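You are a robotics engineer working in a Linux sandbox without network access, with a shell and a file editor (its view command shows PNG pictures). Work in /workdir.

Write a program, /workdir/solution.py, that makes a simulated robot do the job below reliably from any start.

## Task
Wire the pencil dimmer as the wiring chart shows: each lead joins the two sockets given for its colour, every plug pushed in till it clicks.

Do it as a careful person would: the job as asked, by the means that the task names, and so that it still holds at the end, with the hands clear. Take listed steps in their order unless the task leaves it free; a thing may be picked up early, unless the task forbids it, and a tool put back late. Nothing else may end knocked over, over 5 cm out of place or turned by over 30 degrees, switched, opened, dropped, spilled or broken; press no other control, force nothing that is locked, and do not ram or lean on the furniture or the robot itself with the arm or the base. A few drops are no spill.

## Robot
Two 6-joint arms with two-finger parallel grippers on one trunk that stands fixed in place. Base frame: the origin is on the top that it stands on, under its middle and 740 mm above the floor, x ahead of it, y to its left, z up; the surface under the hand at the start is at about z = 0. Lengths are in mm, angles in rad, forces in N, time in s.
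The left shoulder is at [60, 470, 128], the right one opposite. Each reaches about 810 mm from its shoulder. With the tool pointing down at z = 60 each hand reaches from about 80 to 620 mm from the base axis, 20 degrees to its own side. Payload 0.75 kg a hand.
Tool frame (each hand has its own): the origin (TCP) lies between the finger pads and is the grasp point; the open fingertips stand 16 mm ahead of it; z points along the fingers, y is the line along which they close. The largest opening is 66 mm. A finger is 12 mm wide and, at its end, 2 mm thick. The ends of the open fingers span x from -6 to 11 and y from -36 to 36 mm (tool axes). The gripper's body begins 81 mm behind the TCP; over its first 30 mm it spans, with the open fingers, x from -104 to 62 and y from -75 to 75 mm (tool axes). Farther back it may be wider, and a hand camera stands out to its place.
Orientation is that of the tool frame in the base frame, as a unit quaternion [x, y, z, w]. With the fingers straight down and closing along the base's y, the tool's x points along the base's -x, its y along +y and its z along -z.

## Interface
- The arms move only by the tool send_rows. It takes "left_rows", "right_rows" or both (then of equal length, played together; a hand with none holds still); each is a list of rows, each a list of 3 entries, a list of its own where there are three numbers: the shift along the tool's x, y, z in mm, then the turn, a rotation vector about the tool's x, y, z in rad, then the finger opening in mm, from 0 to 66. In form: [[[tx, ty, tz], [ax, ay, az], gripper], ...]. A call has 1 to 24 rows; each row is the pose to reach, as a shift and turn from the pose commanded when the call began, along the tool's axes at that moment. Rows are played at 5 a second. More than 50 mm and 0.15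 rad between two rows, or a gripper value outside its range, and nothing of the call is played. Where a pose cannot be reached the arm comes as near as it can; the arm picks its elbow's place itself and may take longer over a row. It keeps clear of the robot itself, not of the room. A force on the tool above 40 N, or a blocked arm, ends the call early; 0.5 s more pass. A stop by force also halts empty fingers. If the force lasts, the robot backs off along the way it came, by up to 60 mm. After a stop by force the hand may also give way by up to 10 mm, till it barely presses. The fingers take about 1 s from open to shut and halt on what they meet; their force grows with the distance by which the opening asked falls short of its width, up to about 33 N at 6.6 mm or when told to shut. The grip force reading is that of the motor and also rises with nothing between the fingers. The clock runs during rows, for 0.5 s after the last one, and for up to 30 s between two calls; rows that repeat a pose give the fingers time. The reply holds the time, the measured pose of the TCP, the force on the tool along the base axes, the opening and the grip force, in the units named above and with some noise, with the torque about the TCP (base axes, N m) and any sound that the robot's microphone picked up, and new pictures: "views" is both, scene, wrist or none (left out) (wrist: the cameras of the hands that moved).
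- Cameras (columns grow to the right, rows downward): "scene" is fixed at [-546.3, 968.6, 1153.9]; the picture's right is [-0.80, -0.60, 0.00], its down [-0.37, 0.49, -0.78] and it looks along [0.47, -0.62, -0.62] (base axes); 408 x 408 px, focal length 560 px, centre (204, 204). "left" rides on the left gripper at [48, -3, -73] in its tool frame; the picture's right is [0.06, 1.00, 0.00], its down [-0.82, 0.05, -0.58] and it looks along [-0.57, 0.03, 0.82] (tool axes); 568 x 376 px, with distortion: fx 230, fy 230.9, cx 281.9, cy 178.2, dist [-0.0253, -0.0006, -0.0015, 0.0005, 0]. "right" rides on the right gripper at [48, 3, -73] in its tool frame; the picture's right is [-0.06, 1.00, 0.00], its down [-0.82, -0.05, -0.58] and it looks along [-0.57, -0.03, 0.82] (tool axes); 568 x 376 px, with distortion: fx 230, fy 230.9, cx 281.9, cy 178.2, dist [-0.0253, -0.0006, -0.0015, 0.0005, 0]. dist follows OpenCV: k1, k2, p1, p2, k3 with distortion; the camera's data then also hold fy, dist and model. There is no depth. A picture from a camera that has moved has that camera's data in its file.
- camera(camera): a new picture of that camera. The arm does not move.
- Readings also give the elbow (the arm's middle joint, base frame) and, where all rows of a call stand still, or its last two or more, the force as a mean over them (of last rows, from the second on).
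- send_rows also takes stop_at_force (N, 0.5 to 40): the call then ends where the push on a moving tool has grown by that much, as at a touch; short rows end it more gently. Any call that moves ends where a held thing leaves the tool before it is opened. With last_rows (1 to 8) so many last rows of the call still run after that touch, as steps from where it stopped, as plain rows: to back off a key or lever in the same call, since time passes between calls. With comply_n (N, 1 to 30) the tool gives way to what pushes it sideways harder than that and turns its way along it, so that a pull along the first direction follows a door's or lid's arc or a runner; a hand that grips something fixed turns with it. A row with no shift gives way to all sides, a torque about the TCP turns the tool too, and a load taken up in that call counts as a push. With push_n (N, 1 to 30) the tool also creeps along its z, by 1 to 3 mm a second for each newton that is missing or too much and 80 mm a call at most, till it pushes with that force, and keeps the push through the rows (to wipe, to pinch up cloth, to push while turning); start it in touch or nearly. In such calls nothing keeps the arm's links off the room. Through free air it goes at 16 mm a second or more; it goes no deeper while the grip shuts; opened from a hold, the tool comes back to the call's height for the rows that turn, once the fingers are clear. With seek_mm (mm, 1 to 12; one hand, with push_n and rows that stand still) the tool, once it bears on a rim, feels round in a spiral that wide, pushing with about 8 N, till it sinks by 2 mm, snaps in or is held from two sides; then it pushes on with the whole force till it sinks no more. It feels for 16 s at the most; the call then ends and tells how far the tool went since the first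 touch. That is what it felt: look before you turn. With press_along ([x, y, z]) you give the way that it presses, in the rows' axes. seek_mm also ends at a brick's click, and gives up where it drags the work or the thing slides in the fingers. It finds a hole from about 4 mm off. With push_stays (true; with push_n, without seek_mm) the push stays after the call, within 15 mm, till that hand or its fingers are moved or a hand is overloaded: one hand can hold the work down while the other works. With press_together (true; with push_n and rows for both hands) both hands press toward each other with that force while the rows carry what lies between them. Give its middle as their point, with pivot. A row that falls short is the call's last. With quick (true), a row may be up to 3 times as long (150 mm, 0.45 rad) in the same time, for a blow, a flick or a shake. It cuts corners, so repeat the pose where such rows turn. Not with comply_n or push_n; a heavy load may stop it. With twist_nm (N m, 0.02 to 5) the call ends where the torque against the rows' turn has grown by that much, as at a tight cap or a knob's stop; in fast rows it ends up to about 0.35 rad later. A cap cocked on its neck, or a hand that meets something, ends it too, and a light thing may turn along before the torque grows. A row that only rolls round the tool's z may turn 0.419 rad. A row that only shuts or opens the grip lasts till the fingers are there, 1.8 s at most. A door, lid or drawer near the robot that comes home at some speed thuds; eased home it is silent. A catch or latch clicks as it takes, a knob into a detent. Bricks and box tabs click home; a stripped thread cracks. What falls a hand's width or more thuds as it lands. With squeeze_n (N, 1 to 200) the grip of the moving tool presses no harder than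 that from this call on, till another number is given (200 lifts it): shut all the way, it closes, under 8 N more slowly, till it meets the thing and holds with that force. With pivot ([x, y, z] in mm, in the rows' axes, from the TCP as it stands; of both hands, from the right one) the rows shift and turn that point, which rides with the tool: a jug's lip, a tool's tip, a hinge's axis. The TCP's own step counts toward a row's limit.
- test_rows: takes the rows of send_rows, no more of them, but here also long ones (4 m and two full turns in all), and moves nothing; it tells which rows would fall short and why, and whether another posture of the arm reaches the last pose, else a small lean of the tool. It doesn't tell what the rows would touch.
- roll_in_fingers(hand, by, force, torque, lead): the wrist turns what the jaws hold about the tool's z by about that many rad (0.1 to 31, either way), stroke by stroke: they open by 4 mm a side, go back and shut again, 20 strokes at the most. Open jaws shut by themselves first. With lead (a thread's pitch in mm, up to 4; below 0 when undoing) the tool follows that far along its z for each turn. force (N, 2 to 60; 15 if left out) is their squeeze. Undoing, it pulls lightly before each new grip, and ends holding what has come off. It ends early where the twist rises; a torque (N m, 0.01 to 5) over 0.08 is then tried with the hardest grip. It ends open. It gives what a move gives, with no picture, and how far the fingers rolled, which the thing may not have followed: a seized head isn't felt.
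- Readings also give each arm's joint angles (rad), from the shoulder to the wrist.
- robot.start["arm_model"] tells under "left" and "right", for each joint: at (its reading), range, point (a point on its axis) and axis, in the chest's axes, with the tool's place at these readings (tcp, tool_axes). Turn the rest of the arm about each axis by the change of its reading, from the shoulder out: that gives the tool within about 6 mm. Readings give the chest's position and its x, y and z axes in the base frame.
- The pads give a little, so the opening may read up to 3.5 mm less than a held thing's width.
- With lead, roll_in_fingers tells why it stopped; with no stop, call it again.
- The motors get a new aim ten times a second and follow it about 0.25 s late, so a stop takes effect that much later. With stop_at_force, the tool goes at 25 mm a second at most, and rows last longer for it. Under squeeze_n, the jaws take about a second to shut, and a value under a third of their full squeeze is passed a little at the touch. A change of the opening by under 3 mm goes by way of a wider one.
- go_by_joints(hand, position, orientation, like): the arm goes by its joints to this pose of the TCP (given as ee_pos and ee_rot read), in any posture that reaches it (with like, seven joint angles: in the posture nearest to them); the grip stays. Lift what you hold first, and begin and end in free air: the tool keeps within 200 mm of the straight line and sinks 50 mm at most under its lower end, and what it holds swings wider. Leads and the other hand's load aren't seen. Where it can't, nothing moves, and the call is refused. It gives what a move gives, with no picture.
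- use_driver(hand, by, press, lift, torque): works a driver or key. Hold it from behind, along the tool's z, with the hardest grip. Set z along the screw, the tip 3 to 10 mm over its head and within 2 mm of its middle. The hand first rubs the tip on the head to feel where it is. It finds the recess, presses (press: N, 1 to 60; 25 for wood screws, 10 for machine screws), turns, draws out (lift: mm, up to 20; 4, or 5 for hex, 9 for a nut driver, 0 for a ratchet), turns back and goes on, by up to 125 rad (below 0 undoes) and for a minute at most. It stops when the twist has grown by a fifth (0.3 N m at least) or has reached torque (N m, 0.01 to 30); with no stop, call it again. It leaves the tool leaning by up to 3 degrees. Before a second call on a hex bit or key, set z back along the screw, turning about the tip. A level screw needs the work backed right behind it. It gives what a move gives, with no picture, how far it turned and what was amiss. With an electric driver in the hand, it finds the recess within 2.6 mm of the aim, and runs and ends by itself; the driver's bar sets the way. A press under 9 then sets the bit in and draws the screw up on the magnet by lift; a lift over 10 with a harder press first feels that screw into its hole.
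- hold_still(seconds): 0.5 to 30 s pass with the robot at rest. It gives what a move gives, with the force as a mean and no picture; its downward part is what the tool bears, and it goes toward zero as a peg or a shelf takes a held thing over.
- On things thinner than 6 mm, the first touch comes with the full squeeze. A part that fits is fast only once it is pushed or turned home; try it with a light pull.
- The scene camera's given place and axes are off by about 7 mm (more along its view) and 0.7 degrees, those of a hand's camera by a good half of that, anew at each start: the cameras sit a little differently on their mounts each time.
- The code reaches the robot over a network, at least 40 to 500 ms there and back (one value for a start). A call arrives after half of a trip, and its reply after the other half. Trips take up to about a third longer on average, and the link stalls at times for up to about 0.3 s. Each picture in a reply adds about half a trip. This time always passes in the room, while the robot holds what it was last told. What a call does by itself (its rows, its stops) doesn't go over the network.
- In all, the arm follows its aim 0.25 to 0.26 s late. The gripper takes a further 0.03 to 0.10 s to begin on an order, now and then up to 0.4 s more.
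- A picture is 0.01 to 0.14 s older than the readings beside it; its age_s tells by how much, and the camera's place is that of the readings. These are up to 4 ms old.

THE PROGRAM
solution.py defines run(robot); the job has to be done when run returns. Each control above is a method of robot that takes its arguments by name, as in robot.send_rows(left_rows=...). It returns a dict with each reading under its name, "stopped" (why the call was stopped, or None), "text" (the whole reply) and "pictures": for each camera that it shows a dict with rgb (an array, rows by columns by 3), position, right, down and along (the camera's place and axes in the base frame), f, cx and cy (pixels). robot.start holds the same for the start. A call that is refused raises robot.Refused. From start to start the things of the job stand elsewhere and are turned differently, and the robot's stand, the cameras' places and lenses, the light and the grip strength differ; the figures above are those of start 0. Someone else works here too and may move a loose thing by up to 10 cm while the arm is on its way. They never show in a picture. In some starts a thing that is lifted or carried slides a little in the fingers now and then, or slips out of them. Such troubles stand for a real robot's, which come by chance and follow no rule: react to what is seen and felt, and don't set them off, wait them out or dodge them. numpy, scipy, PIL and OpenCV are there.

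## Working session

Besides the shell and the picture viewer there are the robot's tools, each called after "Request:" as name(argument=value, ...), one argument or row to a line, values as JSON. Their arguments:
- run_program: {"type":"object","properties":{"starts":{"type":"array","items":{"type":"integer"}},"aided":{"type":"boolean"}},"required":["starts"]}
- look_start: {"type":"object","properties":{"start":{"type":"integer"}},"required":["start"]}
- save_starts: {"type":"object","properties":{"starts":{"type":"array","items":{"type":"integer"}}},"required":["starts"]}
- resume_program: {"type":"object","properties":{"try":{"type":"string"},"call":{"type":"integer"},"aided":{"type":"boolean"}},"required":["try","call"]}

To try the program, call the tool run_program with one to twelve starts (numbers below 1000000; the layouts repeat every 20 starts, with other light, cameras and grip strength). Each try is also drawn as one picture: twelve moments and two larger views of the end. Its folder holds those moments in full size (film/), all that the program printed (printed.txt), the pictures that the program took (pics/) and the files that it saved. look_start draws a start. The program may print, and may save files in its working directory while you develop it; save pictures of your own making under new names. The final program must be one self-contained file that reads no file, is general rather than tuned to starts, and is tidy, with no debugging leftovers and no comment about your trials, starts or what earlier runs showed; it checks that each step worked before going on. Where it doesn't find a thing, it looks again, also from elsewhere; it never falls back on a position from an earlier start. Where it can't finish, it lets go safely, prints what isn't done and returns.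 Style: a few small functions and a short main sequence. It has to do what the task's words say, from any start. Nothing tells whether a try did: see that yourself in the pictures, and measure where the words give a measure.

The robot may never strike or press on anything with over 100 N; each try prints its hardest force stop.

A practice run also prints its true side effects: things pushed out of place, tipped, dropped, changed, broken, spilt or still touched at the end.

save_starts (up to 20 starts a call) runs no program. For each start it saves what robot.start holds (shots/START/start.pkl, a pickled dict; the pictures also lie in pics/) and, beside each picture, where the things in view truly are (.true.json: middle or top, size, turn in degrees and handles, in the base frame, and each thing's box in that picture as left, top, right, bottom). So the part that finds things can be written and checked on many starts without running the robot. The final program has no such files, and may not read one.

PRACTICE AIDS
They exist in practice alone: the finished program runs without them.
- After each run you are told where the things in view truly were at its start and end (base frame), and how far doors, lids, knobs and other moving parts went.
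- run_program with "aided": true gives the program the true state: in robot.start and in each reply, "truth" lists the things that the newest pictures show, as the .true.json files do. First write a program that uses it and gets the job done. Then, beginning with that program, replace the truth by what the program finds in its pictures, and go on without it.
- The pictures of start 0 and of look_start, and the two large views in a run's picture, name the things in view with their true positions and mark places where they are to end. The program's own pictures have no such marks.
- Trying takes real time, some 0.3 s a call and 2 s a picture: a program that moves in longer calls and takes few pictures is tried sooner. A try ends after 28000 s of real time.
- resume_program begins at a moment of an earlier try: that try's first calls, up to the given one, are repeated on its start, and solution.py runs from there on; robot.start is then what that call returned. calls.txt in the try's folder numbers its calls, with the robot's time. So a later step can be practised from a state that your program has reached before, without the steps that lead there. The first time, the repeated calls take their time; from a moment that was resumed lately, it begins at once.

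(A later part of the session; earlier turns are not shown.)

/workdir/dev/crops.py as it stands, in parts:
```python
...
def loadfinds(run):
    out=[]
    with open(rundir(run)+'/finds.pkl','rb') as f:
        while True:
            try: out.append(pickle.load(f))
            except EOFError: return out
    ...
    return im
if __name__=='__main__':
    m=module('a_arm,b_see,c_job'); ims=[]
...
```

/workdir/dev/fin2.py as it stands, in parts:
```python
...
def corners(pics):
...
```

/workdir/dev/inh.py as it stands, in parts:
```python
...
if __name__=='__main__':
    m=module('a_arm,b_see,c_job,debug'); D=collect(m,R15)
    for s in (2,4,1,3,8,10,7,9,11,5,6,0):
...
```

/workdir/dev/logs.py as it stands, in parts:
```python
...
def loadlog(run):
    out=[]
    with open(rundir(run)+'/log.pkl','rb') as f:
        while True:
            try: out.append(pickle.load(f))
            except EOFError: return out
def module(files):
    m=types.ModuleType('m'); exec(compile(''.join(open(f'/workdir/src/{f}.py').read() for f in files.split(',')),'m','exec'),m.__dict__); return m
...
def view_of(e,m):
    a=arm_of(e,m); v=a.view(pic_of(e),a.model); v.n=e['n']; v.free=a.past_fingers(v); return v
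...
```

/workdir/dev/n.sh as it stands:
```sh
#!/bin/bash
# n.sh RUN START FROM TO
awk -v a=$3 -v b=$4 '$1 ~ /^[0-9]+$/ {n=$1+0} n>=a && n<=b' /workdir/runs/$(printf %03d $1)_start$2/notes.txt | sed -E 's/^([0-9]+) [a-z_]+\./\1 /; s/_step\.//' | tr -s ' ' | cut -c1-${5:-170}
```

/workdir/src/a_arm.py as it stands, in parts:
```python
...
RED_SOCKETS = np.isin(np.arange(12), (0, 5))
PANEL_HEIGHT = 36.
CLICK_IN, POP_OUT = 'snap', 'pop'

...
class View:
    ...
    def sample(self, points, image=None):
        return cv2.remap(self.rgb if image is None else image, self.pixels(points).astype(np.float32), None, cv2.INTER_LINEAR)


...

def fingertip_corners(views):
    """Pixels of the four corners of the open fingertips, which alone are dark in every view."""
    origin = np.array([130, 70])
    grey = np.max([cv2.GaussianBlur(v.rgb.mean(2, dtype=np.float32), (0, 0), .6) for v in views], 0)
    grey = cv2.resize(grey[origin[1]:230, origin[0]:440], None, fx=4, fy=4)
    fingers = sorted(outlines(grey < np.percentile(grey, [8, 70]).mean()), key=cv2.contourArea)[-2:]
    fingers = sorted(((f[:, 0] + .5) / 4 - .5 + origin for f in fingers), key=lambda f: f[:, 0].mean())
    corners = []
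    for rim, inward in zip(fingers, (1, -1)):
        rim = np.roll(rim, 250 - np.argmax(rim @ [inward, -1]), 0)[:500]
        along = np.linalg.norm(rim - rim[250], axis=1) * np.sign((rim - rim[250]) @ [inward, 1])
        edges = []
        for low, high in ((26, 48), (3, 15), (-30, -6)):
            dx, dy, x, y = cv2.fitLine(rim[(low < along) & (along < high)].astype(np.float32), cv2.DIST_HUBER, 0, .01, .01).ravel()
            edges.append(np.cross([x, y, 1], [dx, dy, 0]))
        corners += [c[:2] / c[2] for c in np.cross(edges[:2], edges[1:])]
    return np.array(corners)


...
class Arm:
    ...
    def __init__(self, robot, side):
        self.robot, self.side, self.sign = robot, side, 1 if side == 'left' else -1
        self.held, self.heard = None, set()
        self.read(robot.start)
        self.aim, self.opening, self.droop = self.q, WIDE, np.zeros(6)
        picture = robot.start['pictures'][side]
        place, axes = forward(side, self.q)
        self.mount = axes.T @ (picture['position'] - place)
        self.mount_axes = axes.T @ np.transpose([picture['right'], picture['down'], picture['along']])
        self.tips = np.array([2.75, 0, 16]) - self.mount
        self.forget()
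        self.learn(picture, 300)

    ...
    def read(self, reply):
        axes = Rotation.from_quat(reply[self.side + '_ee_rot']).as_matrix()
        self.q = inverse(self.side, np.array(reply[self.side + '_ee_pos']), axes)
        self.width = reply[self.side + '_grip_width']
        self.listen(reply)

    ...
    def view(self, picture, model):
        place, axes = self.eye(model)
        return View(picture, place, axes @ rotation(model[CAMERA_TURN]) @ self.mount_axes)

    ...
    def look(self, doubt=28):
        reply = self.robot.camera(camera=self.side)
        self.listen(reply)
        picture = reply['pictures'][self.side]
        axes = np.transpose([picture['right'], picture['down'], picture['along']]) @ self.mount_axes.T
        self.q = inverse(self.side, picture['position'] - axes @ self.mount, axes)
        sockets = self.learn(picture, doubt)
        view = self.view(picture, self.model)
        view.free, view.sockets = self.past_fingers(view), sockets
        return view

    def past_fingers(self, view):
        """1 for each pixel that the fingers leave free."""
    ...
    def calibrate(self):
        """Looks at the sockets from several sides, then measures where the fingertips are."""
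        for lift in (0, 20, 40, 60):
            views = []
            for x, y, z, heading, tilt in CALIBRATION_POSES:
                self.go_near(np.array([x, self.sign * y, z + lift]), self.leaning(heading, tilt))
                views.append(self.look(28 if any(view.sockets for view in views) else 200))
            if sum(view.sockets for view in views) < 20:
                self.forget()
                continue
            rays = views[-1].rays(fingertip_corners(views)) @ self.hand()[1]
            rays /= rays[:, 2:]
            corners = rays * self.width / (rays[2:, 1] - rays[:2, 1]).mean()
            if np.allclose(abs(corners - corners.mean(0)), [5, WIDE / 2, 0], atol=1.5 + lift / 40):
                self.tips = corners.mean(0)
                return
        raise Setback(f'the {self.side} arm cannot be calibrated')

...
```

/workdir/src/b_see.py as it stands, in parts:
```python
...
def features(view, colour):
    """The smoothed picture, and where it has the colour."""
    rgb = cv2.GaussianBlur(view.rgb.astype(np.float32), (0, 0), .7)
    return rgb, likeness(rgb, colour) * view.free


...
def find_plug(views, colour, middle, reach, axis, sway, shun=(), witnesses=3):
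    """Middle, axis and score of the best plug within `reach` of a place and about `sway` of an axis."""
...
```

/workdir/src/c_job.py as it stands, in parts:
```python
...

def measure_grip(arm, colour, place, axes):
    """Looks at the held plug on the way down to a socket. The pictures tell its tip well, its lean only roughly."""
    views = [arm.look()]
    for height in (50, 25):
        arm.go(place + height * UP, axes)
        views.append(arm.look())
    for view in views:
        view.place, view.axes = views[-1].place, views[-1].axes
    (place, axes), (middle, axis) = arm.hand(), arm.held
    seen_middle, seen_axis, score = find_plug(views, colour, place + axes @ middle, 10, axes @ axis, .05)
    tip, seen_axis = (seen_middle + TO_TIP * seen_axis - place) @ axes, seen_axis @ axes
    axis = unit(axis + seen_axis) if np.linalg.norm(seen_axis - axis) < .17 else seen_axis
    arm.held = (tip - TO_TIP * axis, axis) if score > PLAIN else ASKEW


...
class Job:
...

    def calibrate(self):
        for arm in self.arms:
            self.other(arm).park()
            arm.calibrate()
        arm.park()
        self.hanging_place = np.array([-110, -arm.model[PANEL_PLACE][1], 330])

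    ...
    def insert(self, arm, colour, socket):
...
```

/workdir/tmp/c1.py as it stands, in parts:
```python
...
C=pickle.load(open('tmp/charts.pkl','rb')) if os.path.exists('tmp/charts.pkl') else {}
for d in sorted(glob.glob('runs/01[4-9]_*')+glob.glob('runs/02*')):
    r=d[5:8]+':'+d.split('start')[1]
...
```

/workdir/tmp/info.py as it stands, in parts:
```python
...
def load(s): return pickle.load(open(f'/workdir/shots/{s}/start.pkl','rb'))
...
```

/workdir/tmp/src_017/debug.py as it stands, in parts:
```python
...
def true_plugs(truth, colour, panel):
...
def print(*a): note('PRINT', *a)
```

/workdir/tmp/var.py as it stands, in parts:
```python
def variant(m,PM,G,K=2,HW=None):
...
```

Request:
run_program(
  starts=[40,45,46,51,52,55],
  aided=true,
)

```text
start 40: the program ran to its end; ended at 1250 s after 885 calls; force stops 1, the hardest at 40 N; side effects: none; picture: runs/018_start40/film.png
truly, at the start (base frame, mm): red patch lead middle [237.0, 240.0, 15.0]; red banana plug middle [216.0, 146.0, 18.0], turned 178.0 degrees; red banana plug middle [258.0, 146.0, 18.0], turned 178.0 degrees; yellow patch lead middle [237.0, -430.0, 15.0]; yellow banana plug middle [216.0, -336.0, 18.0], turned 178.0 degrees; yellow banana plug middle [258.0, -336.0, 18.0], turned 178.0 degrees; green patch lead middle [335.0, 240.0, 15.0]; green banana plug middle [314.0, 146.0, 18.0], turned 178.0 degrees; green banana plug middle [356.0, 146.0, 18.0], turned 178.0 degrees; blue patch lead middle [335.0, -430.0, 15.0]; blue banana plug middle [314.0, -336.0, 18.0], turned 178.0 degrees; blue banana plug middle [356.0, -336.0, 18.0], turned 178.0 degrees; orange patch lead middle [433.0, 240.0, 15.0]; orange banana plug middle [412.0, 146.0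, 18.0], turned 178.0 degrees; orange banana plug middle [454.0, 146.0, 18.0], turned 178.0 degrees; black patch lead middle [433.0, -430.0, 15.0]
truly, at the end (base frame, mm): red patch lead middle [246.0, 280.0, 15.0]; red banana plug middle [222.0, 187.0, 18.0], turned 178.0 degrees; red banana plug middle [265.0, 187.0, 18.0], turned 177.0 degrees; yellow patch lead middle [345.0, -35.0, 85.0]; yellow banana plug middle [307.0, 36.0, 46.0], turned 145.0 degrees; yellow banana plug middle [304.0, -84.0, 46.0], turned -3.0 degrees; green patch lead middle [328.0, -94.0, 66.0]; green banana plug middle [305.0, -24.0, 46.0], turned 94.0 degrees; green banana plug middle [303.0, -144.0, 46.0], turned -11.0 degrees; blue patch lead middle [314.0, -89.0, 79.0]; blue banana plug middle [277.0, -31.0, 44.0], turned -71.0 degrees; blue banana plug middle [301.0, -204.0, 46.0], turned -123.0 degrees; orange patch lead middle [406.0, -83.0, 66.0]; orange banana plug middle [369.0, -26.0, 46.0], turned 147.0 degrees; orange banana plug middle [367.0, -146.0, 46.0], turned -14.0 degrees; black patch lead middle [371.0, -50.0, 68.0]

start 45: the program ran to its end; ended at 1143 s after 869 calls; force stops 2, the hardest at 40 N; side effects: none; picture: runs/018_start45/film.png
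truly, at the start (base frame, mm): red patch lead middle [237.0, 290.0, 15.0]; red banana plug middle [216.0, 196.0, 18.0], turned 178.0 degrees; red banana plug middle [258.0, 196.0, 18.0], turned 178.0 degrees; yellow patch lead middle [237.0, -380.0, 15.0]; yellow banana plug middle [216.0, -286.0, 18.0], turned 178.0 degrees; yellow banana plug middle [258.0, -286.0, 18.0], turned 178.0 degrees; green patch lead middle [335.0, 290.0, 15.0]; green banana plug middle [314.0, 196.0, 18.0], turned 178.0 degrees; green banana plug middle [356.0, 196.0, 18.0], turned 178.0 degrees; blue patch lead middle [335.0, -380.0, 15.0]; blue banana plug middle [314.0, -286.0, 18.0], turned 178.0 degrees; blue banana plug middle [356.0, -286.0, 18.0], turned 178.0 degrees; orange patch lead middle [433.0, 290.0, 15.0]; orange banana plug middle [412.0, 196.0, 18.0], turned 178.0 degrees; orange banana plug middle [454.0, 196.0, 18.0], turned 178.0 degrees; black patch lead middle [433.0, -380.0, 15.0]
truly, at the end (base frame, mm): red patch lead middle [343.0, 101.0, 80.0]; red banana plug middle [304.0, 105.0, 46.0], turned 108.0 degrees; red banana plug middle [368.0, 104.0, 46.0], turned 53.0 degrees; yellow patch lead middle [332.0, -25.0, 65.0]; yellow banana plug middle [303.0, -75.0, 46.0], turned 150.0 degrees; yellow banana plug middle [303.0, 45.0, 46.0], turned -122.0 degrees; green patch lead middle [332.0, -73.0, 68.0]; green banana plug middle [303.0, -15.0, 46.0], turned 178.0 degrees; green banana plug middle [303.0, -135.0, 46.0], turned -10.0 degrees; blue patch lead middle [368.0, -194.0, 79.0]; blue banana plug middle [303.0, -195.0, 46.0], turned 13.0 degrees; blue banana plug middle [367.0, -195.0, 46.0], turned -29.0 degrees; orange patch lead middle [405.0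, -72.0, 65.0]; orange banana plug middle [367.0, -15.0, 46.0], turned 150.0 degrees; orange banana plug middle [367.0, -135.0, 46.0], turned -13.0 degrees; black patch lead middle [403.0, -24.0, 68.0]

start 46: the program ran to its end; ended at 1457 s after 1001 calls; force stops 0; side effects: none; picture: runs/018_start46/film.png
truly, at the start (base frame, mm): red patch lead middle [237.0, 190.0, 15.0]; red banana plug middle [216.0, 96.0, 18.0], turned 178.0 degrees; red banana plug middle [258.0, 96.0, 18.0], turned 178.0 degrees; yellow patch lead middle [237.0, -480.0, 15.0]; yellow banana plug middle [216.0, -386.0, 18.0], turned 178.0 degrees; yellow banana plug middle [258.0, -386.0, 18.0], turned 178.0 degrees; green patch lead middle [335.0, 190.0, 15.0]; green banana plug middle [314.0, 96.0, 18.0], turned 178.0 degrees; green banana plug middle [356.0, 96.0, 18.0], turned 178.0 degrees; blue patch lead middle [335.0, -480.0, 15.0]; blue banana plug middle [314.0, -386.0, 18.0], turned 178.0 degrees; blue banana plug middle [356.0, -386.0, 18.0], turned 178.0 degrees; orange patch lead middle [433.0, 190.0, 15.0]; orange banana plug middle [412.0, 96.0, 18.0], turned 178.0 degrees; orange banana plug middle [454.0, 96.0, 18.0], turned 178.0 degrees; black patch lead middle [433.0, -480.0, 15.0]
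truly, at the end (base frame, mm): red patch lead middle [369.0, 4.0, 75.0]; red banana plug middle [368.0, 5.0, 47.0], turned -67.0 degrees; red banana plug middle [304.0, 5.0, 46.0], turned 135.0 degrees; yellow patch lead middle [341.0, -126.0, 71.0]; yellow banana plug middle [304.0, -55.0, 46.0], turned 147.0 degrees; yellow banana plug middle [303.0, -175.0, 48.0], turned -2.0 degrees; green patch lead middle [310.0, -187.0, 65.0]; green banana plug middle [303.0, -235.0, 46.0], turned 96.0 degrees; green banana plug middle [304.0, -116.0, 46.0], turned 96.0 degrees; blue patch lead middle [370.0, -271.0, 81.0]; blue banana plug middle [303.0, -295.0, 46.0], turned 116.0 degrees; blue banana plug middle [367.0, -296.0, 46.0], turned 11.0 degrees; orange patch lead middle [330.0, -174.0, 64.0]; orange banana plug middle [367.0, -236.0, 46.0], turned -21.0 degrees; orange banana plug middle [368.0, -116.0, 46.0], turned 80.0 degrees; black patch lead middle [403.0, -125.0, 66.0]

start 51: the program ran to its end; ended at 1442 s after 1164 calls; force stops 3, the hardest at 40 N; side effects: none; picture: runs/018_start51/film.png
truly, at the start (base frame, mm): red patch lead middle [237.0, 190.0, 15.0]; red banana plug middle [216.0, 96.0, 18.0], turned 178.0 degrees; red banana plug middle [258.0, 96.0, 18.0], turned 178.0 degrees; yellow patch lead middle [237.0, -480.0, 15.0]; yellow banana plug middle [216.0, -386.0, 18.0], turned 178.0 degrees; yellow banana plug middle [258.0, -386.0, 18.0], turned 178.0 degrees; green patch lead middle [335.0, 190.0, 15.0]; green banana plug middle [314.0, 96.0, 18.0], turned 178.0 degrees; green banana plug middle [356.0, 96.0, 18.0], turned 178.0 degrees; blue patch lead middle [335.0, -480.0, 15.0]; blue banana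 plug middle [314.0, -386.0, 18.0], turned 178.0 degrees; blue banana plug middle [356.0, -386.0, 18.0], turned 178.0 degrees; orange patch lead middle [433.0, 190.0, 15.0]; orange banana plug middle [412.0, 96.0, 18.0], turned 178.0 degrees; orange banana plug middle [454.0, 96.0, 18.0], turned 178.0 degrees; black patch lead middle [433.0, -480.0, 15.0]
truly, at the end (base frame, mm): red patch lead middle [277.0, -131.0, 71.0]; red banana plug middle [232.0, -192.0, 44.0], turned 126.0 degrees; red banana plug middle [304.0, -29.0, 46.0], turned 84.0 degrees; yellow patch lead middle [313.0, -164.0, 73.0]; yellow banana plug middle [305.0, -89.0, 46.0], turned 149.0 degrees; yellow banana plug middle [306.0, -209.0, 46.0], turned 153.0 degrees; green patch lead middle [330.0, -216.0, 64.0]; green banana plug middle [305.0, -149.0, 46.0], turned 96.0 degrees; green banana plug middle [307.0, -269.0, 46.0], turned -11.0 degrees; blue patch lead middle [369.0, -325.0, 75.0]; blue banana plug middle [307.0, -329.0, 46.0], turned -1.0 degrees; blue banana plug middle [371.0, -328.0, 46.0], turned -32.0 degrees; orange patch lead middle [407.0, -204.0, 65.0]; orange banana plug middle [370.0, -148.0, 46.0], turned 151.0 degrees; orange banana plug middle [371.0, -268.0, 47.0], turned -9.0 degrees; black patch lead middle [394.0, -171.0, 75.0]

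start 52: the program ran to its end; ended at 1707 s after 1275 calls; force stops 0; side effects: red patch a is still touched; red patch is still touched; picture: runs/018_start52/film.png
truly, at the start (base frame, mm): red patch lead middle [237.0, 240.0, 15.0]; red banana plug middle [216.0, 146.0, 18.0], turned 178.0 degrees; red banana plug middle [258.0, 146.0, 18.0], turned 178.0 degrees; yellow patch lead middle [237.0, -430.0, 15.0]; yellow banana plug middle [216.0, -336.0, 18.0], turned 178.0 degrees; yellow banana plug middle [258.0, -336.0, 18.0], turned 178.0 degrees; green patch lead middle [335.0, 240.0, 15.0]; green banana plug middle [314.0, 146.0, 18.0], turned 178.0 degrees; green banana plug middle [356.0, 146.0, 18.0], turned 178.0 degrees; blue patch lead middle [335.0, -430.0, 15.0]; blue banana plug middle [314.0, -336.0, 18.0], turned 178.0 degrees; blue banana plug middle [356.0, -336.0, 18.0], turned 178.0 degrees; orange patch lead middle [433.0, 240.0, 15.0]; orange banana plug middle [412.0, 146.0, 18.0], turned 178.0 degrees; orange banana plug middle [454.0, 146.0, 18.0], turned 178.0 degrees; black patch lead middle [433.0, -430.0, 15.0]
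truly, at the end (base frame, mm): red patch lead middle [195.0, -4.0, 292.0]; red banana plug middle [219.0, -27.0, 372.0], turned -101.0 degrees; red banana plug middle [210.0, -7.0, 139.0], turned 122.0 degrees; yellow patch lead middle [309.0, -103.0, 76.0]; yellow banana plug middle [297.0, -31.0, 50.0], turned -31.0 degrees; green patch lead middle [326.0, -147.0, 74.0]; green banana plug middle [296.0, -91.0, 51.0], turned -180.0 degrees; blue patch lead middle [234.0, 2.0, 41.0]; blue banana plug middle [227.0, -25.0, 48.0], turned 43.0 degrees; blue banana plug middle [158.0, 36.0, 8.0], turned 32.0 degrees; orange patch lead middle [398.0, -147.0, 69.0]; orange banana plug middle [360.0, -91.0, 50.0], turned 150.0 degrees; black patch lead middle [384.0, -113.0, 80.0]; black banana plug middle [360.0, -151.0, 51.0], turned 29.0 degrees; black banana plug middle [361.0, -31.0, 50.0], turned 168.0 degrees; dimmer panel middle [328.0, -121.0, 43.0], turned -90.0 degrees

start 55: the program ran to its end; ended at 1230 s after 834 calls; force stops 0; side effects: none; picture: runs/018_start55/film.png
truly, at the start (base frame, mm): red patch lead middle [236.0, 236.0, 15.0]; red banana plug middle [215.0, 143.0, 18.0], turned 178.0 degrees; red banana plug middle [257.0, 143.0, 18.0], turned 178.0 degrees; yellow patch lead middle [233.0, -433.0, 15.0]; yellow banana plug middle [213.0, -340.0, 18.0], turned 178.0 degrees; yellow banana plug middle [255.0, -340.0, 18.0], turned 178.0 degrees; green patch lead middle [334.0, 236.0, 15.0]; green banana plug middle [313.0, 143.0, 18.0], turned 178.0 degrees; green banana plug middle [355.0, 143.0, 18.0], turned 178.0 degrees; blue patch lead middle [331.0, -433.0, 15.0]; blue banana plug middle [311.0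, -340.0, 18.0], turned 178.0 degrees; blue banana plug middle [353.0, -340.0, 18.0], turned 178.0 degrees; orange patch lead middle [432.0, 235.0, 15.0]; orange banana plug middle [411.0, 142.0, 18.0], turned 178.0 degrees; orange banana plug middle [453.0, 142.0, 18.0], turned 178.0 degrees; black patch lead middle [429.0, -434.0, 15.0]
truly, at the end (base frame, mm): red patch lead middle [374.0, 46.0, 84.0]; red banana plug middle [302.0, 52.0, 46.0], turned 105.0 degrees; red banana plug middle [366.0, 52.0, 46.0], turned 174.0 degrees; yellow patch lead middle [343.0, -78.0, 84.0]; yellow banana plug middle [302.0, -8.0, 46.0], turned 147.0 degrees; yellow banana plug middle [301.0, -128.0, 46.0], turned 0.0 degrees; green patch lead middle [330.0, -127.0, 68.0]; green banana plug middle [301.0, -68.0, 46.0], turned -180.0 degrees; green banana plug middle [300.0, -188.0, 46.0], turned -14.0 degrees; blue patch lead middle [350.0, -256.0, 75.0]; blue banana plug middle [364.0, -249.0, 46.0], turned -32.0 degrees; blue banana plug middle [300.0, -248.0, 46.0], turned 19.0 degrees; orange patch lead middle [394.0, -133.0, 63.0]; orange banana plug middle [365.0, -69.0, 46.0], turned 148.0 degrees; orange banana plug middle [364.0, -189.0, 46.0], turned 27.0 degrees; black patch lead middle [392.0, -93.0, 81.0]
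```

```bash
cd /workdir && cat > dev/s2.sh <<'E'
python3 /workdir/dev/sum.py $1 | sed 's/ SNAP/!/g; s/the plug has shifted in the fingers/shift/g; s/no plug can be gripped there/nogrip/g; s/no plug hangs there/nohang/g; s/the fingers have missed the/missed/g; s/the pin does not find the hole/nohole/g; s/the plug does not click/noclick/g;s/stopped in row[^*]*/FORCE/g; s/a pose is out of reach/reach/g' | grep -E '^0|\*\*|PRINT' | sed -E 's/( 1?\.[0-9]{2})+//g; s/\*\*/*/g' | cut -c1-700
E
bash dev/s2.sh 18; grep -h "stopped in" runs/018_start*/notes.txt | sed -E 's/ lag \[[^]]*\]//' | tr -s ' ' | cut -c1-100
```

```text
018_start40 
  PRINT faults {'blue': 'high', 'red': 'after', 'black': 'mid'} chart ok 
  black: |125 |138 THUD *FAULT mid* |151 |190 |206 e0p2! |226 e0p2! 
  blue: |398 |411 THUD *FAULT high* |425 |464 |487 |492 |509 e0p2! |537 *missed plug* |554 *FORCE* |570 *nohang* |597 *nohang* |624 *a move has fallen short* |647 *nohang* |680 *missed plug* |696 *missed plug* |712 *missed plug* |728 *missed plug* |744 *missed plug* |760 *missed plug* |778 *missed plug* |794 *missed plug* |810 *missed plug* |826 *missed plug* |842 *missed plug* |858 *missed plug* |876 *missed plug* 
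  PRINT EXC       ^^^^^^^^^^^^^^^^^^^^^^^^^^^^^^ 
018_start45 
  PRINT faults {'red': 'high', 'blue': 'after', 'yellow': 'after'} chart ok 
  yellow: |276 |289 |308 |313 |327 e0p2! |350 *FAULT after* |360 POP |375 |390 e0p1! |408 e0p2! 
  blue: |429 |468 |488 e0p1! |507 |521 |523 *FAULT after* |533 POP |547 |567 e0p1! |587 |601 |603 e1p2! 
  red: |625 |664 THUD *FAULT high* |678 |717 |735 |740 |754 |759 |776 e0p4! |807 *FORCE* |823 |837 *FORCE* |843 e0p4! 
  PRINT Not wired: nothing 
018_start46 
  PRINT faults {'blue': 'high', 'red': 'askew', 'green': 'drag'} chart ok 
  orange: |26 *nogrip* |64 |103 |120 |125 |139 e0p2! |159 e0p2! 
  black: |180 |193 *nohang* |221 *nohang* |246 *nohang* |271 *nohang* |296 |322 e0p2! |341 e0p1! 
  green: |361 |400 *FAULT drag* |412 |451 |468 e0p2! |488 e0p2! 
  blue: |598 |611 THUD, THUD *FAULT high* |625 |666 *nohang* |693 |711 |716 |733 e0p1! |755 |769 |771 e0p2! 
  red: |795 |834 |854 e0p1! |873 |887 |889 *FAULT askew* |893 |897 POP |913 |933 e0p2! |953 |967 |969 e0p3! 
  PRINT Not wired: nothing 
018_start51 
  PRINT faults {'red': 'high', 'blue': 'after', 'yellow': 'after'} chart ok 
  yellow: |265 |278 |297 e0p1! |318 *FAULT after* |328 POP |343 |362 e0p1! |383 *nohole* |429 *nohole* |473 *shift* |483 e1p1! 
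  blue: |511 |550 |572 e0p1! |591 |605 |607 *FAULT after* |617 POP |632 |650 e0p1! |669 |683 |685 e2p2! 
  red: |726 |765 THUD *FAULT high* |779 |818 |845 |850 |864 |869 |886 e0p3! |915 *FORCE* |930 *missed plug* |948 *missed plug* |966 *FORCE* |983 *missed plug* |1001 *FORCE* |1025 *missed plug* |1041 *missed plug* |1057 *missed plug* |1073 *missed plug* |1089 *missed plug* |1105 *missed plug* |1123 *missed plug* |1139 *missed plug* |1155 *missed plug* 
  PRINT EXC       ^^^^^^^^^^^^^^^^^^^^^^^^^^^^^^ 
018_start52 
  PRINT faults {'red': 'high', 'blue': 'after', 'yellow': 'mid'} chart ok 
  yellow: |283 |296 THUD *FAULT mid* |309 |349 |375 e0p2! |398 e0p2! 
  blue: |419 |432 |452 e0p1! |471 |485 |487 *FAULT after* |497 |512 POP |533 *nohole* |579 *nohole* |622 *shift* |629 |633 |653 *nohole* |697 *shift* |704 |708 |728 *nohole* |774 *shift* |781 |785 |803 *nohole* |847 *shift* |854 |858 |876 *nohole* |920 *shift* |927 |931 |955 
  red: |967 |1006 THUD *FAULT high* |1020 |1059 |1077 |1082 *missed wire* |1104 *missed wire* |1124 *missed wire* |1146 *missed wire* |1166 *missed wire* |1186 *missed wire* |1214 |1254 *missed wire* 
  PRINT EXC       ^^^^^^^^^^^^^^^^^^^^^^^^^^^^^^ 
018_start55 
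  PRINT faults {'blue': 'high', 'red': 'after', 'orange': 'after'} chart ok 
  orange: |26 |65 |82 e0p2! |104 *FAULT after* |114 POP |129 |146 e0p2! |167 e0p1! 
  blue: |436 |449 THUD *FAULT high* |463 |502 |525 |530 |549 e0p3! |570 *missed plug* |587 |601 |603 e0p5! 
  red: |630 |669 |691 e0p1! |712 |726 |728 *FAULT after* |738 POP |753 |771 e0p2! |794 |808 |810 e0p2! 
  PRINT Not wired: nothing 
567 step.take_plug.nudge R 822.7 [-104.9 -93.1 108.7] F [3 5 5] w 43.7 stopped in row 1 (right hand)
SETBACK stopped in row 1 (right hand): the force on the tool passed its limit at 40 N (the readings 
PRINT blue lead: stopped in row 1 (right hand): the force on the tool passed its limit at 40 N (the 
644 take_plug.nudge.settle R 951.7 [-34.7 -70.4 102.2] F [ 0 -1 -1] w 43.7 stopped in row 1 (right h
820 step.take_plug.nudge L 1077.9 [-79.4 99.5 101.5] F [ 0 2 -1] w 43.9 stopped in row 1 (left hand)
SETBACK stopped in row 1 (left hand): the force on the tool passed its limit at 40 N (the readings a
PRINT red lead: stopped in row 1 (left hand): the force on the tool passed its limit at 40 N (the re
839 release.go_near.go R 1107.5 [-97. 70.2 169.1] F [ -9 -11 -2] w 18.0 stopped in row 2 (right hand
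SETBACK stopped in row 2 (right hand): the force on the tool passed its limit at 40 N (the readings 
PRINT red lead: stopped in row 2 (right hand): the force on the tool passed its limit at 40 N (the r
927 step.take_plug.nudge L 1148.8 [-106.4 90.1 103.9] F [ 4 -3 2] w 45.3 stopped in row 1 (left hand
SETBACK stopped in row 1 (left hand): the force on the tool passed its limit at 40 N (the readings a
PRINT red lead: stopped in row 1 (left hand): the force on the tool passed its limit at 40 N (the re
980 step.take_plug.nudge L 1222.2 [-77.9 69.5 89.1] F [ 3 -5 1] w 45.3 stopped in row 1 (left hand):
SETBACK stopped in row 1 (left hand): the force on the tool passed its limit at 40 N (the readings a
PRINT red lead: stopped in row 1 (left hand): the force on the tool passed its limit at 40 N (the re
1013 step.take_plug.nudge L 1266.4 [-50.9 59.7 81.6] F [ 3 -2 0] w 45.5 stopped in row 1 (left hand)
SETBACK stopped in row 1 (left hand): the force on the tool passed its limit at 40 N (the readings a
PRINT red lead: stopped in row 1 (left hand): the force on the tool passed its limit at 40 N (the re
```

```bash
cd /workdir && cat > dev/f.sh <<'E'
bash /workdir/dev/n.sh $1 $2 $3 $4 190 | grep -v "${5:-LOOK\|PRINT}" | sed -E 's/ lag \[[^]]*\]//; s/ [0-9]+\.[0-9] \[/ [/; s/_(hang|insert)2\.//' | cut -c1-135
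E
bash dev/f.sh 18 46 26 103 | grep "FIND\|SETB"; bash dev/f.sh 18 46 193 322 | grep "FIND" | sed -n '1,12p;37,46p'; python3 dev/logs.py 18:46 3 0.72 55-58 198-206
```

```text
 FIND [47, 49, 51] orange 0.69 [116.5 240. -15.5] [ 20 -97 -16] err [-3.5 0.1 1.1] ang [14.9 1.3]
 FIND [47, 49, 51] orange 0.63 [ 77.9 240.3 -18.7] [ 2 -99 -12] err [1.1 0.2 0.8] ang [ 5.9 -3.7]
 FIND [47, 49, 51] orange 0.56 [ 99.3 241.8 2.5] [ 7 -100 -4] err [-28.4 1.3 -0.7] ang [4.4 1.3]
 FIND [55, 57] orange 0.61 [ 77.4 240.6 -17.6] [ -2 -100 -2] err [-0.2 0.6 0.5] ang [ 0.4 -1.4]
SETBACK no plug can be gripped there
 FIND [85, 87, 89] orange 0.73 [116.4 239.8 -15.6] [ 21 -97 -14] err [-3.5 -0. 1.3] ang [14.1 2.2]
 FIND [85, 87, 89] orange 0.60 [ 98.9 235.8 1.8] [ 32 -91 -26] err [-28.2 0.5 5.3] ang [23.5 2. ]
 FIND [85, 87, 89] orange 0.55 [ 61.5 236.8 -0.1] [ 42 -80 -44] err [-23.7 0.6 4.3] ang [34.7 0.7]
 FIND [93, 95] orange 0.70 [119.3 241.1 -17.2] [ -3 -100 -3] err [-0.5 0.7 0. ] ang [ 0.8 -2.2]
 FIND [98] orange 0.69 [119. 239.4 -10.3] [ 0 -100 -6] err [-7.7 0. 1.7] ang [ 3.5 -0.2]
 FIND [200, 202] black 0.55 [-84.6 154.5 92.9] [ 6 2 -100] err [-4.3 -1.6 1.2] ang [ 1.1 -3.6]
 FIND [202, 204] black 0.53 [-84.6 149.2 94.5] [ 7 -6 -100] err [ 1.6 -0.3 -0.5] ang [6.5 1.6]
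 FIND [204, 206] black 0.50 [-84.9 149.5 94.8] [ 8 -7 -99] err [-0.6 -2.1 0.2] ang [ 3.5 -4.5]
 FIND [206, 208] black 0.58 [-85.1 147.9 94.9] [ 6 -6 -100] err [ 2.1 -0.8 0.1] ang [ 4.7 -0.4]
 FIND [208, 210] black 0.62 [-85.2 147.8 94.8] [ 2 -3 -100] err [ 1. -1.9 0.2] ang [ 1.5 -1.4]
 FIND [210, 212] black 0.64 [-86. 146.5 94. ] [ -3 -8 -100] err [2.3 1.4 1. ] ang [1.1 4.7]
 FIND [212, 214] black 0.61 [-85.4 147.2 94.6] [ 6 -8 -100] err [ 2.2 -1.2 0.4] ang [ 5.2 -2.2]
 FIND [214, 216] black 0.51 [-85.2 146.1 93.8] [ 5 -5 -100] err [3.3 1. 1.2] ang [3.7 0.2]
 FIND [216, 218] black 0.48 [-85. 150.2 94.2] [ 8 -1 -100] err [-0.9 -2.2 -0.2] ang [ 0.9 -4.7]
 FIND [225, 227] black 0.56 [-17.2 75.6 136.5] [-19 -1 -98] err [ 90.4 -71.9 -53.5] ang [ 0.4 11.1]
 FIND [227, 229] black 0.58 [-87.7 166. 82.7] [ 6 -4 -100] err [ 1.1 -0.8 0.3] ang [ 3.8 -0.5]
 FIND [229, 231] black 0.55 [-88.1 166.3 83.2] [ 4 -5 -100] err [ 0.7 -1. 0.8] ang [ 2.7 -2.4]
 FIND [300, 302] black 0.56 [-17.3 75.1 135.8] [-16 -4 -99] err [ 91.3 -71.4 -53.8] ang [2.1 8.9]
 FIND [302, 304] black 0.49 [-87.3 165.6 81.4] [ 1 -2 -100] err [ 1.6 -0.8 0.6] ang [1.1 0.5]
 FIND [304, 306] black 0.53 [-88.5 166.6 82.2] [ 2 -4 -100] err [ 0.4 -1.6 0.8] ang [ 2.4 -1.5]
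 FIND [306, 308] black 0.53 [-88.7 163.2 81.7] [ 0 -16 -99] err [3.8 1.3 1.3] ang [7.5 5.6]
 FIND [308, 310] black 0.50 [-98.3 184.1 148.9] [ 15 20 -97] err [-15.4 10.4 -64.9] ang [-12.7 -6.5]
 FIND [310, 312] black 0.51 [-88.5 166.6 84. ] [ -2 -1 -100] err [ 2.3 -1.1 0. ] ang [-0.7 0.9]
 FIND [312, 314] black 0.63 [-89.8 167.1 85.1] [ -1 -4 -100] err [ 0.2 -1.2 0.9] ang [2.3 0.8]
 FIND [314, 316] black 0.68 [-89.7 166.1 85.1] [ -1 -4 -100] err [ 1.6 -0.2 0.9] ang [1.1 2.1]
 FIND [314, 316, 318] black 0.80 [-89.9 166.1 85.5] [ -2 -3 -100] err [ 1.5 -0.3 0.5] ang [0.8 1.9]
6
```

View /workdir/tmp/v.png

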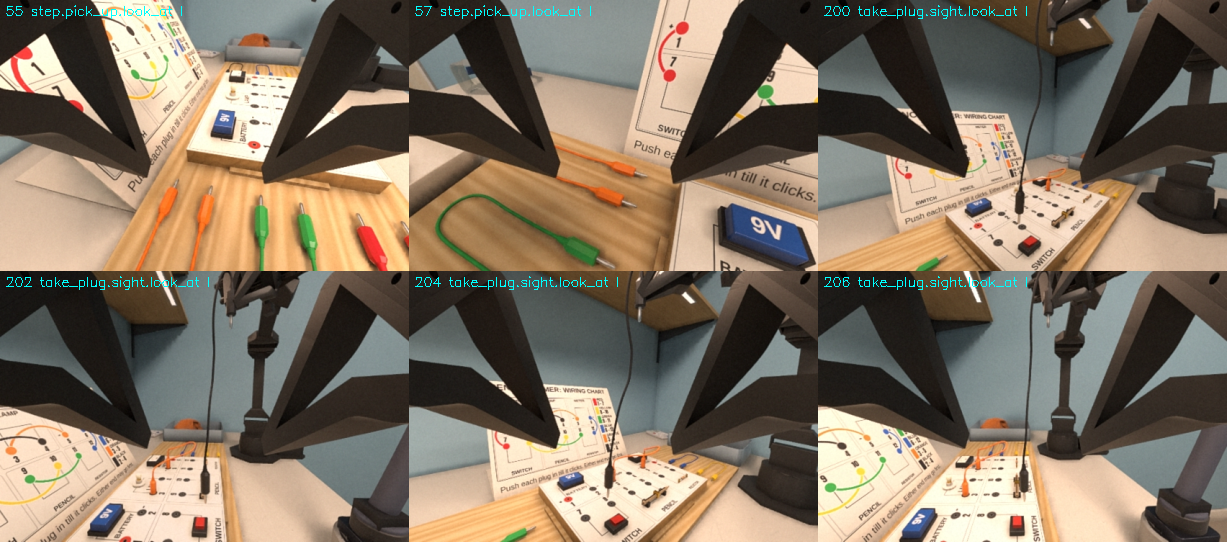

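```bash
cd /workdir && cat > dev/mkset.py <<'E'
"""cache: per run calibration views + a sample of finds with truth"""
import sys; sys.path.insert(0,'/workdir/dev')
from crops import *
import os
m=module('a_arm,b_see,c_job,debug')
os.makedirs('tmp/set',exist_ok=True)
for d in sorted(glob.glob('runs/01[6-9]_*')+glob.glob('runs/02*')):
    r=d[6:8]+':'+d.split('start')[1]; fn='tmp/set/'+r.replace(':','_')+'.pkl'
    if os.path.exists(fn) or not os.path.exists(d+'/finds.pkl'): continue
    L={e['n']:e for e in loadlog(r) if 'side' in e}; F=[]; cnt={}
    for f in loadfinds(r):
        if not f['panel']: continue
        tag=f['tag'].split('.')[-1]
        if tag=='pick_up' and len(f['views'])==1: tag='confirm'
        k=(tag,f['colour']); cnt[k]=cnt.get(k,0)+1
        if cnt[k]>(2 if tag=='sight' else 1) or tag in('secure','take','take_plug'): continue
        T=[]
        for n in f['views'][::-1]:
            for t in m.true_plugs(L[n]['r'].get('truth') or [],f['colour'],f['panel']):
                if all(np.linalg.norm(t[0]-u[0])>25 for u in T): T.append(t)
        F.append(dict(f,kind=tag+(str(cnt[k]) if tag=='sight' else ''),T=T))
    keep={n for f in F for n in f['views']}|{n for n,e in L.items() if 'calibrate' in e['tag']}
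    for n in keep: L[n]['r']={'pictures':L[n]['r']['pictures']}
    pickle.dump((r,{n:L[n] for n in keep},F),open(fn,'wb'))
E
python3 dev/mkset.py; du -sh tmp/set; cat > tmp/wb.py <<'E'
import sys; sys.path.insert(0,'/workdir/dev')
from crops import *
np.set_printoptions(precision=2,suppress=True,linewidth=200)
m=module('a_arm,b_see,c_job')
P=np.dstack([*np.mgrid[-110:111:8,-170:171:8],np.zeros((28,43))])
for fn in sorted(glob.glob('tmp/set/*')):
    r,L,F=pickle.load(open(fn,'rb')); o=[]
    for side in('left','right'):
        S=[]
        for e in L.values():
            if e['side']==side and 'calibrate' in e['tag']:
                v=view_of(e,m); S.append(v.sample(P)[v.sample(P,v.free)>0])
        S=np.concatenate(S).astype(float); ok=(S.max(1)<250)&(S.min(1)>90)
        c=S[ok]/S[ok].mean(1,keepdims=True); g=S[ok].mean(1); lo=g<np.median(g)
        o+=[side[0],np.median(c,0),'%.2f'%(np.median(c[lo,0]/c[lo,2])/np.median(c[~lo,0]/c[~lo,2])),int(np.median(S[:,1])),'%.2f'%ok.mean()]
    print(r,*o)
E
python3 tmp/wb.py
```

```text
766M	tmp/set
16:1 l [1.06 1.01 0.94] 1.03 254 0.17 r [1.03 1.01 0.95] 1.02 192 0.79
16:10 l [1.04 1.01 0.95] 1.03 215 0.83 r [1.02 1.01 0.96] 1.03 246 0.42
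16:11 l [1.06 1.01 0.93] 1.01 242 0.33 r [1.03 1.02 0.95] 1.01 211 0.74
16:12 l [1.03 1.02 0.95] 1.02 225 0.83 r [1.06 1.01 0.93] 1.02 231 0.64
16:14 l [1.05 1.01 0.94] 1.02 237 0.49 r [1.05 1.   0.95] 1.02 250 0.27
16:15 l [1.02 1.01 0.97] 1.03 222 0.85 r [1.06 1.01 0.93] 1.01 222 0.65
16:16 l [1.05 1.01 0.93] 1.02 233 0.46 r [1.04 1.02 0.94] 1.00 250 0.31
16:19 l [1.04 1.01 0.94] 1.01 254 0.22 r [1.04 1.02 0.94] 1.02 207 0.89
16:3 l [1.03 1.01 0.96] 1.02 240 0.47 r [1.01 1.02 0.97] 1.01 254 0.27
16:4 l [1.05 1.01 0.94] 1.02 245 0.29 r [1.06 1.01 0.93] 1.01 208 0.79
16:8 l [1.05 1.02 0.94] 1.02 244 0.37 r [1.01 1.02 0.97] 1.02 233 0.81
16:9 l [1.07 1.01 0.92] 1.02 233 0.39 r [1.04 1.01 0.94] 1.02 237 0.48
17:20 l [1.05 1.01 0.94] 1.01 248 0.24 r [1.03 1.01 0.96] 1.03 208 0.88
17:22 l [1.01 1.01 0.98] 1.02 215 0.86 r [1.06 1.02 0.92] 1.02 242 0.30
17:25 l [1.02 1.02 0.96] 1.02 225 0.81 r [1.03 1.02 0.95] 1.00 239 0.49
17:26 l [1.06 1.01 0.94] 1.02 233 0.48 r [1.01 1.02 0.97] 1.00 254 0.27
17:27 l [1.04 1.   0.96] 1.02 226 0.64 r [1.05 1.01 0.94] 1.01 201 0.84
17:33 l [1.05 1.   0.95] 1.02 186 0.85 r [1.06 1.   0.94] 1.02 207 0.89
17:37 l [1.06 1.01 0.93] 1.02 220 0.73 r [1.05 1.01 0.95] 1.04 207 0.82
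17:38 l [1.02 1.01 0.97] 1.02 212 0.86 r [0.99 1.01 1.  ] 1.02 219 0.86
18:40 l [1.07 1.01 0.92] 1.02 247 0.25 r [0.99 1.02 0.99] 1.03 242 0.57
18:45 l [1.03 1.01 0.96] 1.03 210 0.86 r [1.04 1.02 0.95] 1.02 204 0.81
18:46 l [1.14 1.   0.86] 1.02 226 0.28 r [1.05 1.01 0.94] 1.02 204 0.87
18:51 l [1.04 1.   0.96] 1.02 249 0.28 r [1.08 1.   0.92] 1.01 209 0.69
18:52 l [1.02 1.01 0.97] 1.01 216 0.83 r [1.02 1.01 0.97] 1.01 226 0.79
18:55 l [1.03 1.01 0.96] 1.02 231 0.75 r [1.07 1.   0.93] 1.03 229 0.54
```

```bash
cd /workdir && python3 - <<'E'
p='src/a_arm.py'; s=open(p).read()
s=s.replace('''def fingertip_corners(views):''','''def white_balance(views):
    """Gains for red, green and blue that give the panel its ivory tint."""
    points = np.mgrid[-110:111:8, -170:171:8, :1][..., 0].T
    rgb = np.concatenate([view.sample(points)[view.sample(points, view.free) > 0] for view in views]).astype(float)
    rgb = np.r_[rgb[(rgb.min(1) > 90) & (rgb.max(1) < 250)], [PANEL_TINT]]
    return PANEL_TINT / np.median(rgb / rgb.mean(1, keepdims=True), 0)


def fingertip_corners(views):''')
s=s.replace("PANEL_HEIGHT = 36.\n","PANEL_HEIGHT, PANEL_TINT = 36., np.array([1.03, 1.01, .96])\n")
s=s.replace("view.free, view.sockets = self.past_fingers(view), sockets","view.free, view.sockets, view.balance = self.past_fingers(view), sockets, self.balance")
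s=s.replace("        self.tips = np.array([2.75, 0, 16]) - self.mount\n","        self.tips, self.balance = np.array([2.75, 0, 16]) - self.mount, np.ones(3)\n")
s=s.replace("                self.tips = corners.mean(0)\n","                self.tips, self.balance = corners.mean(0), white_balance(views)\n")
open(p,'w').write(s)
p='src/b_see.py'; s=open(p).read()
s=s.replace("cv2.GaussianBlur(view.rgb.astype(np.float32), (0, 0), .7)","cv2.GaussianBlur((view.rgb * view.balance).astype(np.float32), (0, 0), .7)")
open(p,'w').write(s)
E
cat > dev/es.py <<'E'
"""es.py colours kinds variant..  : evaluate finds"""
import sys; sys.path.insert(0,'/workdir/dev')
from crops import *
from multiprocessing import Pool
cols,kinds=sys.argv[1].split(','),sys.argv[2].split(',')
def one(a):
    fn,code=a
    m=module('a_arm,b_see,c_job'); cv2.setNumThreads(1); exec(code,m.__dict__)
    r,L,F=pickle.load(open(fn,'rb')); out=[]
    B={s:m.white_balance([view_of(e,m) for e in L.values() if e['side']==s and 'calibrate' in e['tag']]) for s in('left','right')}
    for f in F:
        if f['colour'] not in cols or f['kind'] not in kinds or not f['T']: continue
        V=[view_of(L[n],m) for n in f['views']]
        for v in V:
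            v.balance=B[L[v.n]['side']]
            if f['kind']=='measure_grip': v.place,v.axes=V[-1].place,V[-1].axes
        p,ax,s=m.find_plug(V,f['colour'],*f['args'][:4]); t=min(f['T'],key=lambda t:np.linalg.norm(t[0]-p))
        ph=m.find_plug(V,f['colour'],*f['args'][:4],[t[0] for t in f['T']])[2] if f['kind'] in('sight1',) else 0
        out.append((f['colour'],f['kind'],r,s,np.linalg.norm(t[0]-p),ph))
    return out
if __name__=='__main__':
    for code in sys.argv[3:]:
        with Pool(2) as p: X=sum(p.map(one,[(f,code) for f in sorted(glob.glob('tmp/set/*'))],1),[])
        print('#',code[:70].replace('\n',' '))
        for c in cols:
            for k in kinds:
                Y=sorted([x for x in X if x[:2]==(c,k)],key=lambda x:x[3])
                if not Y: continue
                e=np.array([y[4] for y in Y])
                print(f"{c:6} {k:12} n{len(Y)} med {Y[len(Y)//2][3]:.2f} low",*[f'{y[3]:.2f}({y[2]})' for y in Y[:3]],f'err {np.median(e):.1f} {np.sort(e)[-3:].round(1)}','ph %.2f'%max(y[5] for y in Y),flush=True)
E
timeout 570 python3 dev/es.py orange,black pick_up,confirm,sight1,sight2 "white_balance=lambda v:np.ones(3)" "pass"
```

```text
# white_balance=lambda v:np.ones(3)
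orange pick_up      n26 med 0.84 low 0.61(18:46) 0.73(17:33) 0.74(17:37) err 1.2 [1.9 2.1 3.3] ph 0.00
orange confirm      n26 med 1.05 low 0.69(18:46) 0.85(17:33) 0.97(16:9) err 7.4 [8.1 8.2 8.4] ph 0.00
orange sight1       n26 med 1.18 low 0.84(18:46) 1.02(18:45) 1.03(17:37) err 1.1 [1.5 1.5 2.7] ph 0.65
orange sight2       n26 med 1.26 low 1.03(17:37) 1.15(18:46) 1.18(16:12) err 1.1 [1.6 1.9 2.2] ph 0.00
black  pick_up      n17 med 1.13 low 0.99(16:15) 1.04(16:12) 1.06(18:51) err 1.5 [2.2 2.3 3.2] ph 0.00
black  confirm      n16 med 1.30 low 1.21(16:15) 1.23(16:12) 1.23(18:51) err 3.0 [5.2 5.3 5.3] ph 0.00
black  sight1       n12 med 1.01 low 0.55(18:46) 0.65(17:33) 0.83(16:4) err 3.5 [ 6.9  8.1 12.7] ph 0.70
black  sight2       n12 med 1.33 low 0.53(18:46) 0.67(17:33) 1.24(16:14) err 1.3 [1.7 2.  4.3] ph 0.00
# pass
orange pick_up      n26 med 0.85 low 0.75(17:33) 0.78(17:37) 0.78(16:10) err 1.0 [1.9 2.  2.9] ph 0.00
orange confirm      n26 med 1.07 low 0.88(17:33) 0.99(18:45) 1.00(18:46) err 7.1 [8.  8.2 8.4] ph 0.00
orange sight1       n26 med 1.20 low 0.85(18:46) 1.02(18:45) 1.03(17:37) err 1.1 [1.6 2.7 6.9] ph 0.64
orange sight2       n26 med 1.26 low 1.03(17:37) 1.16(18:46) 1.18(18:52) err 1.1 [1.6 1.8 2.1] ph 0.00
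black  pick_up      n17 med 1.15 low 1.08(16:15) 1.10(18:52) 1.11(16:12) err 1.2 [2.1 2.4 3.1] ph 0.00
black  confirm      n16 med 1.30 low 1.26(16:12) 1.27(18:52) 1.27(16:15) err 2.9 [3.8 4.2 4.8] ph 0.00
black  sight1       n12 med 1.04 low 0.67(17:33) 0.84(16:4) 0.88(18:51) err 3.4 [ 5.9  8.2 12.4] ph 0.70
black  sight2       n12 med 1.34 low 0.67(17:33) 1.27(16:14) 1.27(16:4) err 1.1 [1.7 2.  2.8] ph 0.00
```

```bash
cd /workdir && sed -i "s/ or not f\['T'\]: continue/: continue\n        f['T']=f['T'] or [f['out']]/" dev/es.py && v(){ echo "_l=likeness
def likeness(rgb,c): #$1
    if c!='black': return _l(rgb,c)
    h,s,value=cv2.split(cv2.cvtColor(rgb/255,cv2.COLOR_RGB2HSV))
    return np.clip($1,0,1)*np.clip((.12-s*value)/.05,0,1)"; }; timeout 578 python3 dev/es.py black pick_up,sight1,sight2,measure_grip "$(v '(.55-value)/.15')" "$(v '(.48-value)/.18')" "$(v '(.62-value/np.float32(np.percentile(value,90)))/.2')" "$(v '(.75-value/(.01+cv2.morphologyEx(value,cv2.MORPH_CLOSE,np.ones((51,51)))))/.2')"
```

```text
# _l=likeness def likeness(rgb,c): #(.55-value)/.15     if c!='black': r
black  pick_up      n26 med 1.16 low 1.08(16:15) 1.10(18:52) 1.11(17:26) err 1.1 [2.1 2.4 3.1] ph 0.00
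black  sight1       n26 med 1.06 low 0.67(17:33) 0.84(16:4) 0.88(18:51) err 0.5 [ 5.9  8.2 12.4] ph 0.70
black  sight2       n26 med 1.34 low 0.67(17:33) 1.08(17:38) 1.23(16:19) err 0.3 [1.7 2.  2.8] ph 0.00
black  measure_grip n26 med 1.30 low 1.18(16:10) 1.19(17:33) 1.23(17:38) err 0.8 [  2.1 163.5 164.3] ph 0.00
# _l=likeness def likeness(rgb,c): #(.48-value)/.18     if c!='black': r
black  pick_up      n26 med 1.15 low 1.05(16:15) 1.08(17:26) 1.10(16:12) err 1.0 [2.2 2.3 3.1] ph 0.00
black  sight1       n26 med 0.98 low 0.65(17:33) 0.73(16:4) 0.88(16:19) err 0.8 [ 5.9  8.3 12.6] ph 0.69
black  sight2       n26 med 1.26 low 0.68(17:33) 1.06(16:19) 1.08(17:38) err 0.6 [1.9 2.1 3.5] ph 0.00
black  measure_grip n26 med 1.30 low 1.22(17:33) 1.23(16:10) 1.24(17:38) err 0.6 [  2.  163.3 164.2] ph 0.00
# _l=likeness def likeness(rgb,c): #(.62-value/np.float32(np.percentile(
black  pick_up      n26 med 1.17 low 1.08(16:15) 1.11(17:26) 1.11(16:12) err 1.1 [2.  2.2 3.1] ph 0.00
black  sight1       n26 med 1.06 low 0.66(17:33) 0.84(16:4) 0.88(18:51) err 0.5 [ 5.8  6.1 12.5] ph 0.60
black  sight2       n26 med 1.32 low 0.67(17:33) 1.09(17:38) 1.26(18:45) err 0.3 [1.8 2.  3.4] ph 0.00
black  measure_grip n26 med 1.29 low 1.22(17:33) 1.22(16:10) 1.23(17:38) err 0.8 [  2.  163.4 164.3] ph 0.00
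# _l=likeness def likeness(rgb,c): #(.75-value/(.01+cv2.morphologyEx(val
black  pick_up      n26 med 1.15 low 1.07(16:15) 1.09(17:26) 1.09(18:52) err 1.2 [2.1 2.4 3.2] ph 0.00
black  sight1       n26 med 0.99 low 0.68(17:33) 0.81(18:51) 0.83(16:4) err 1.3 [ 6.6  7.5 12.9] ph 0.69
black  sight2       n26 med 1.23 low 0.66(17:33) 0.97(17:38) 1.12(16:8) err 0.6 [1.9 2.3 2.7] ph 0.00
black  measure_grip n26 med 1.21 low 1.12(16:10) 1.13(18:45) 1.14(17:33) err 0.7 [  2.2 163.5 164.3] ph 0.00
```

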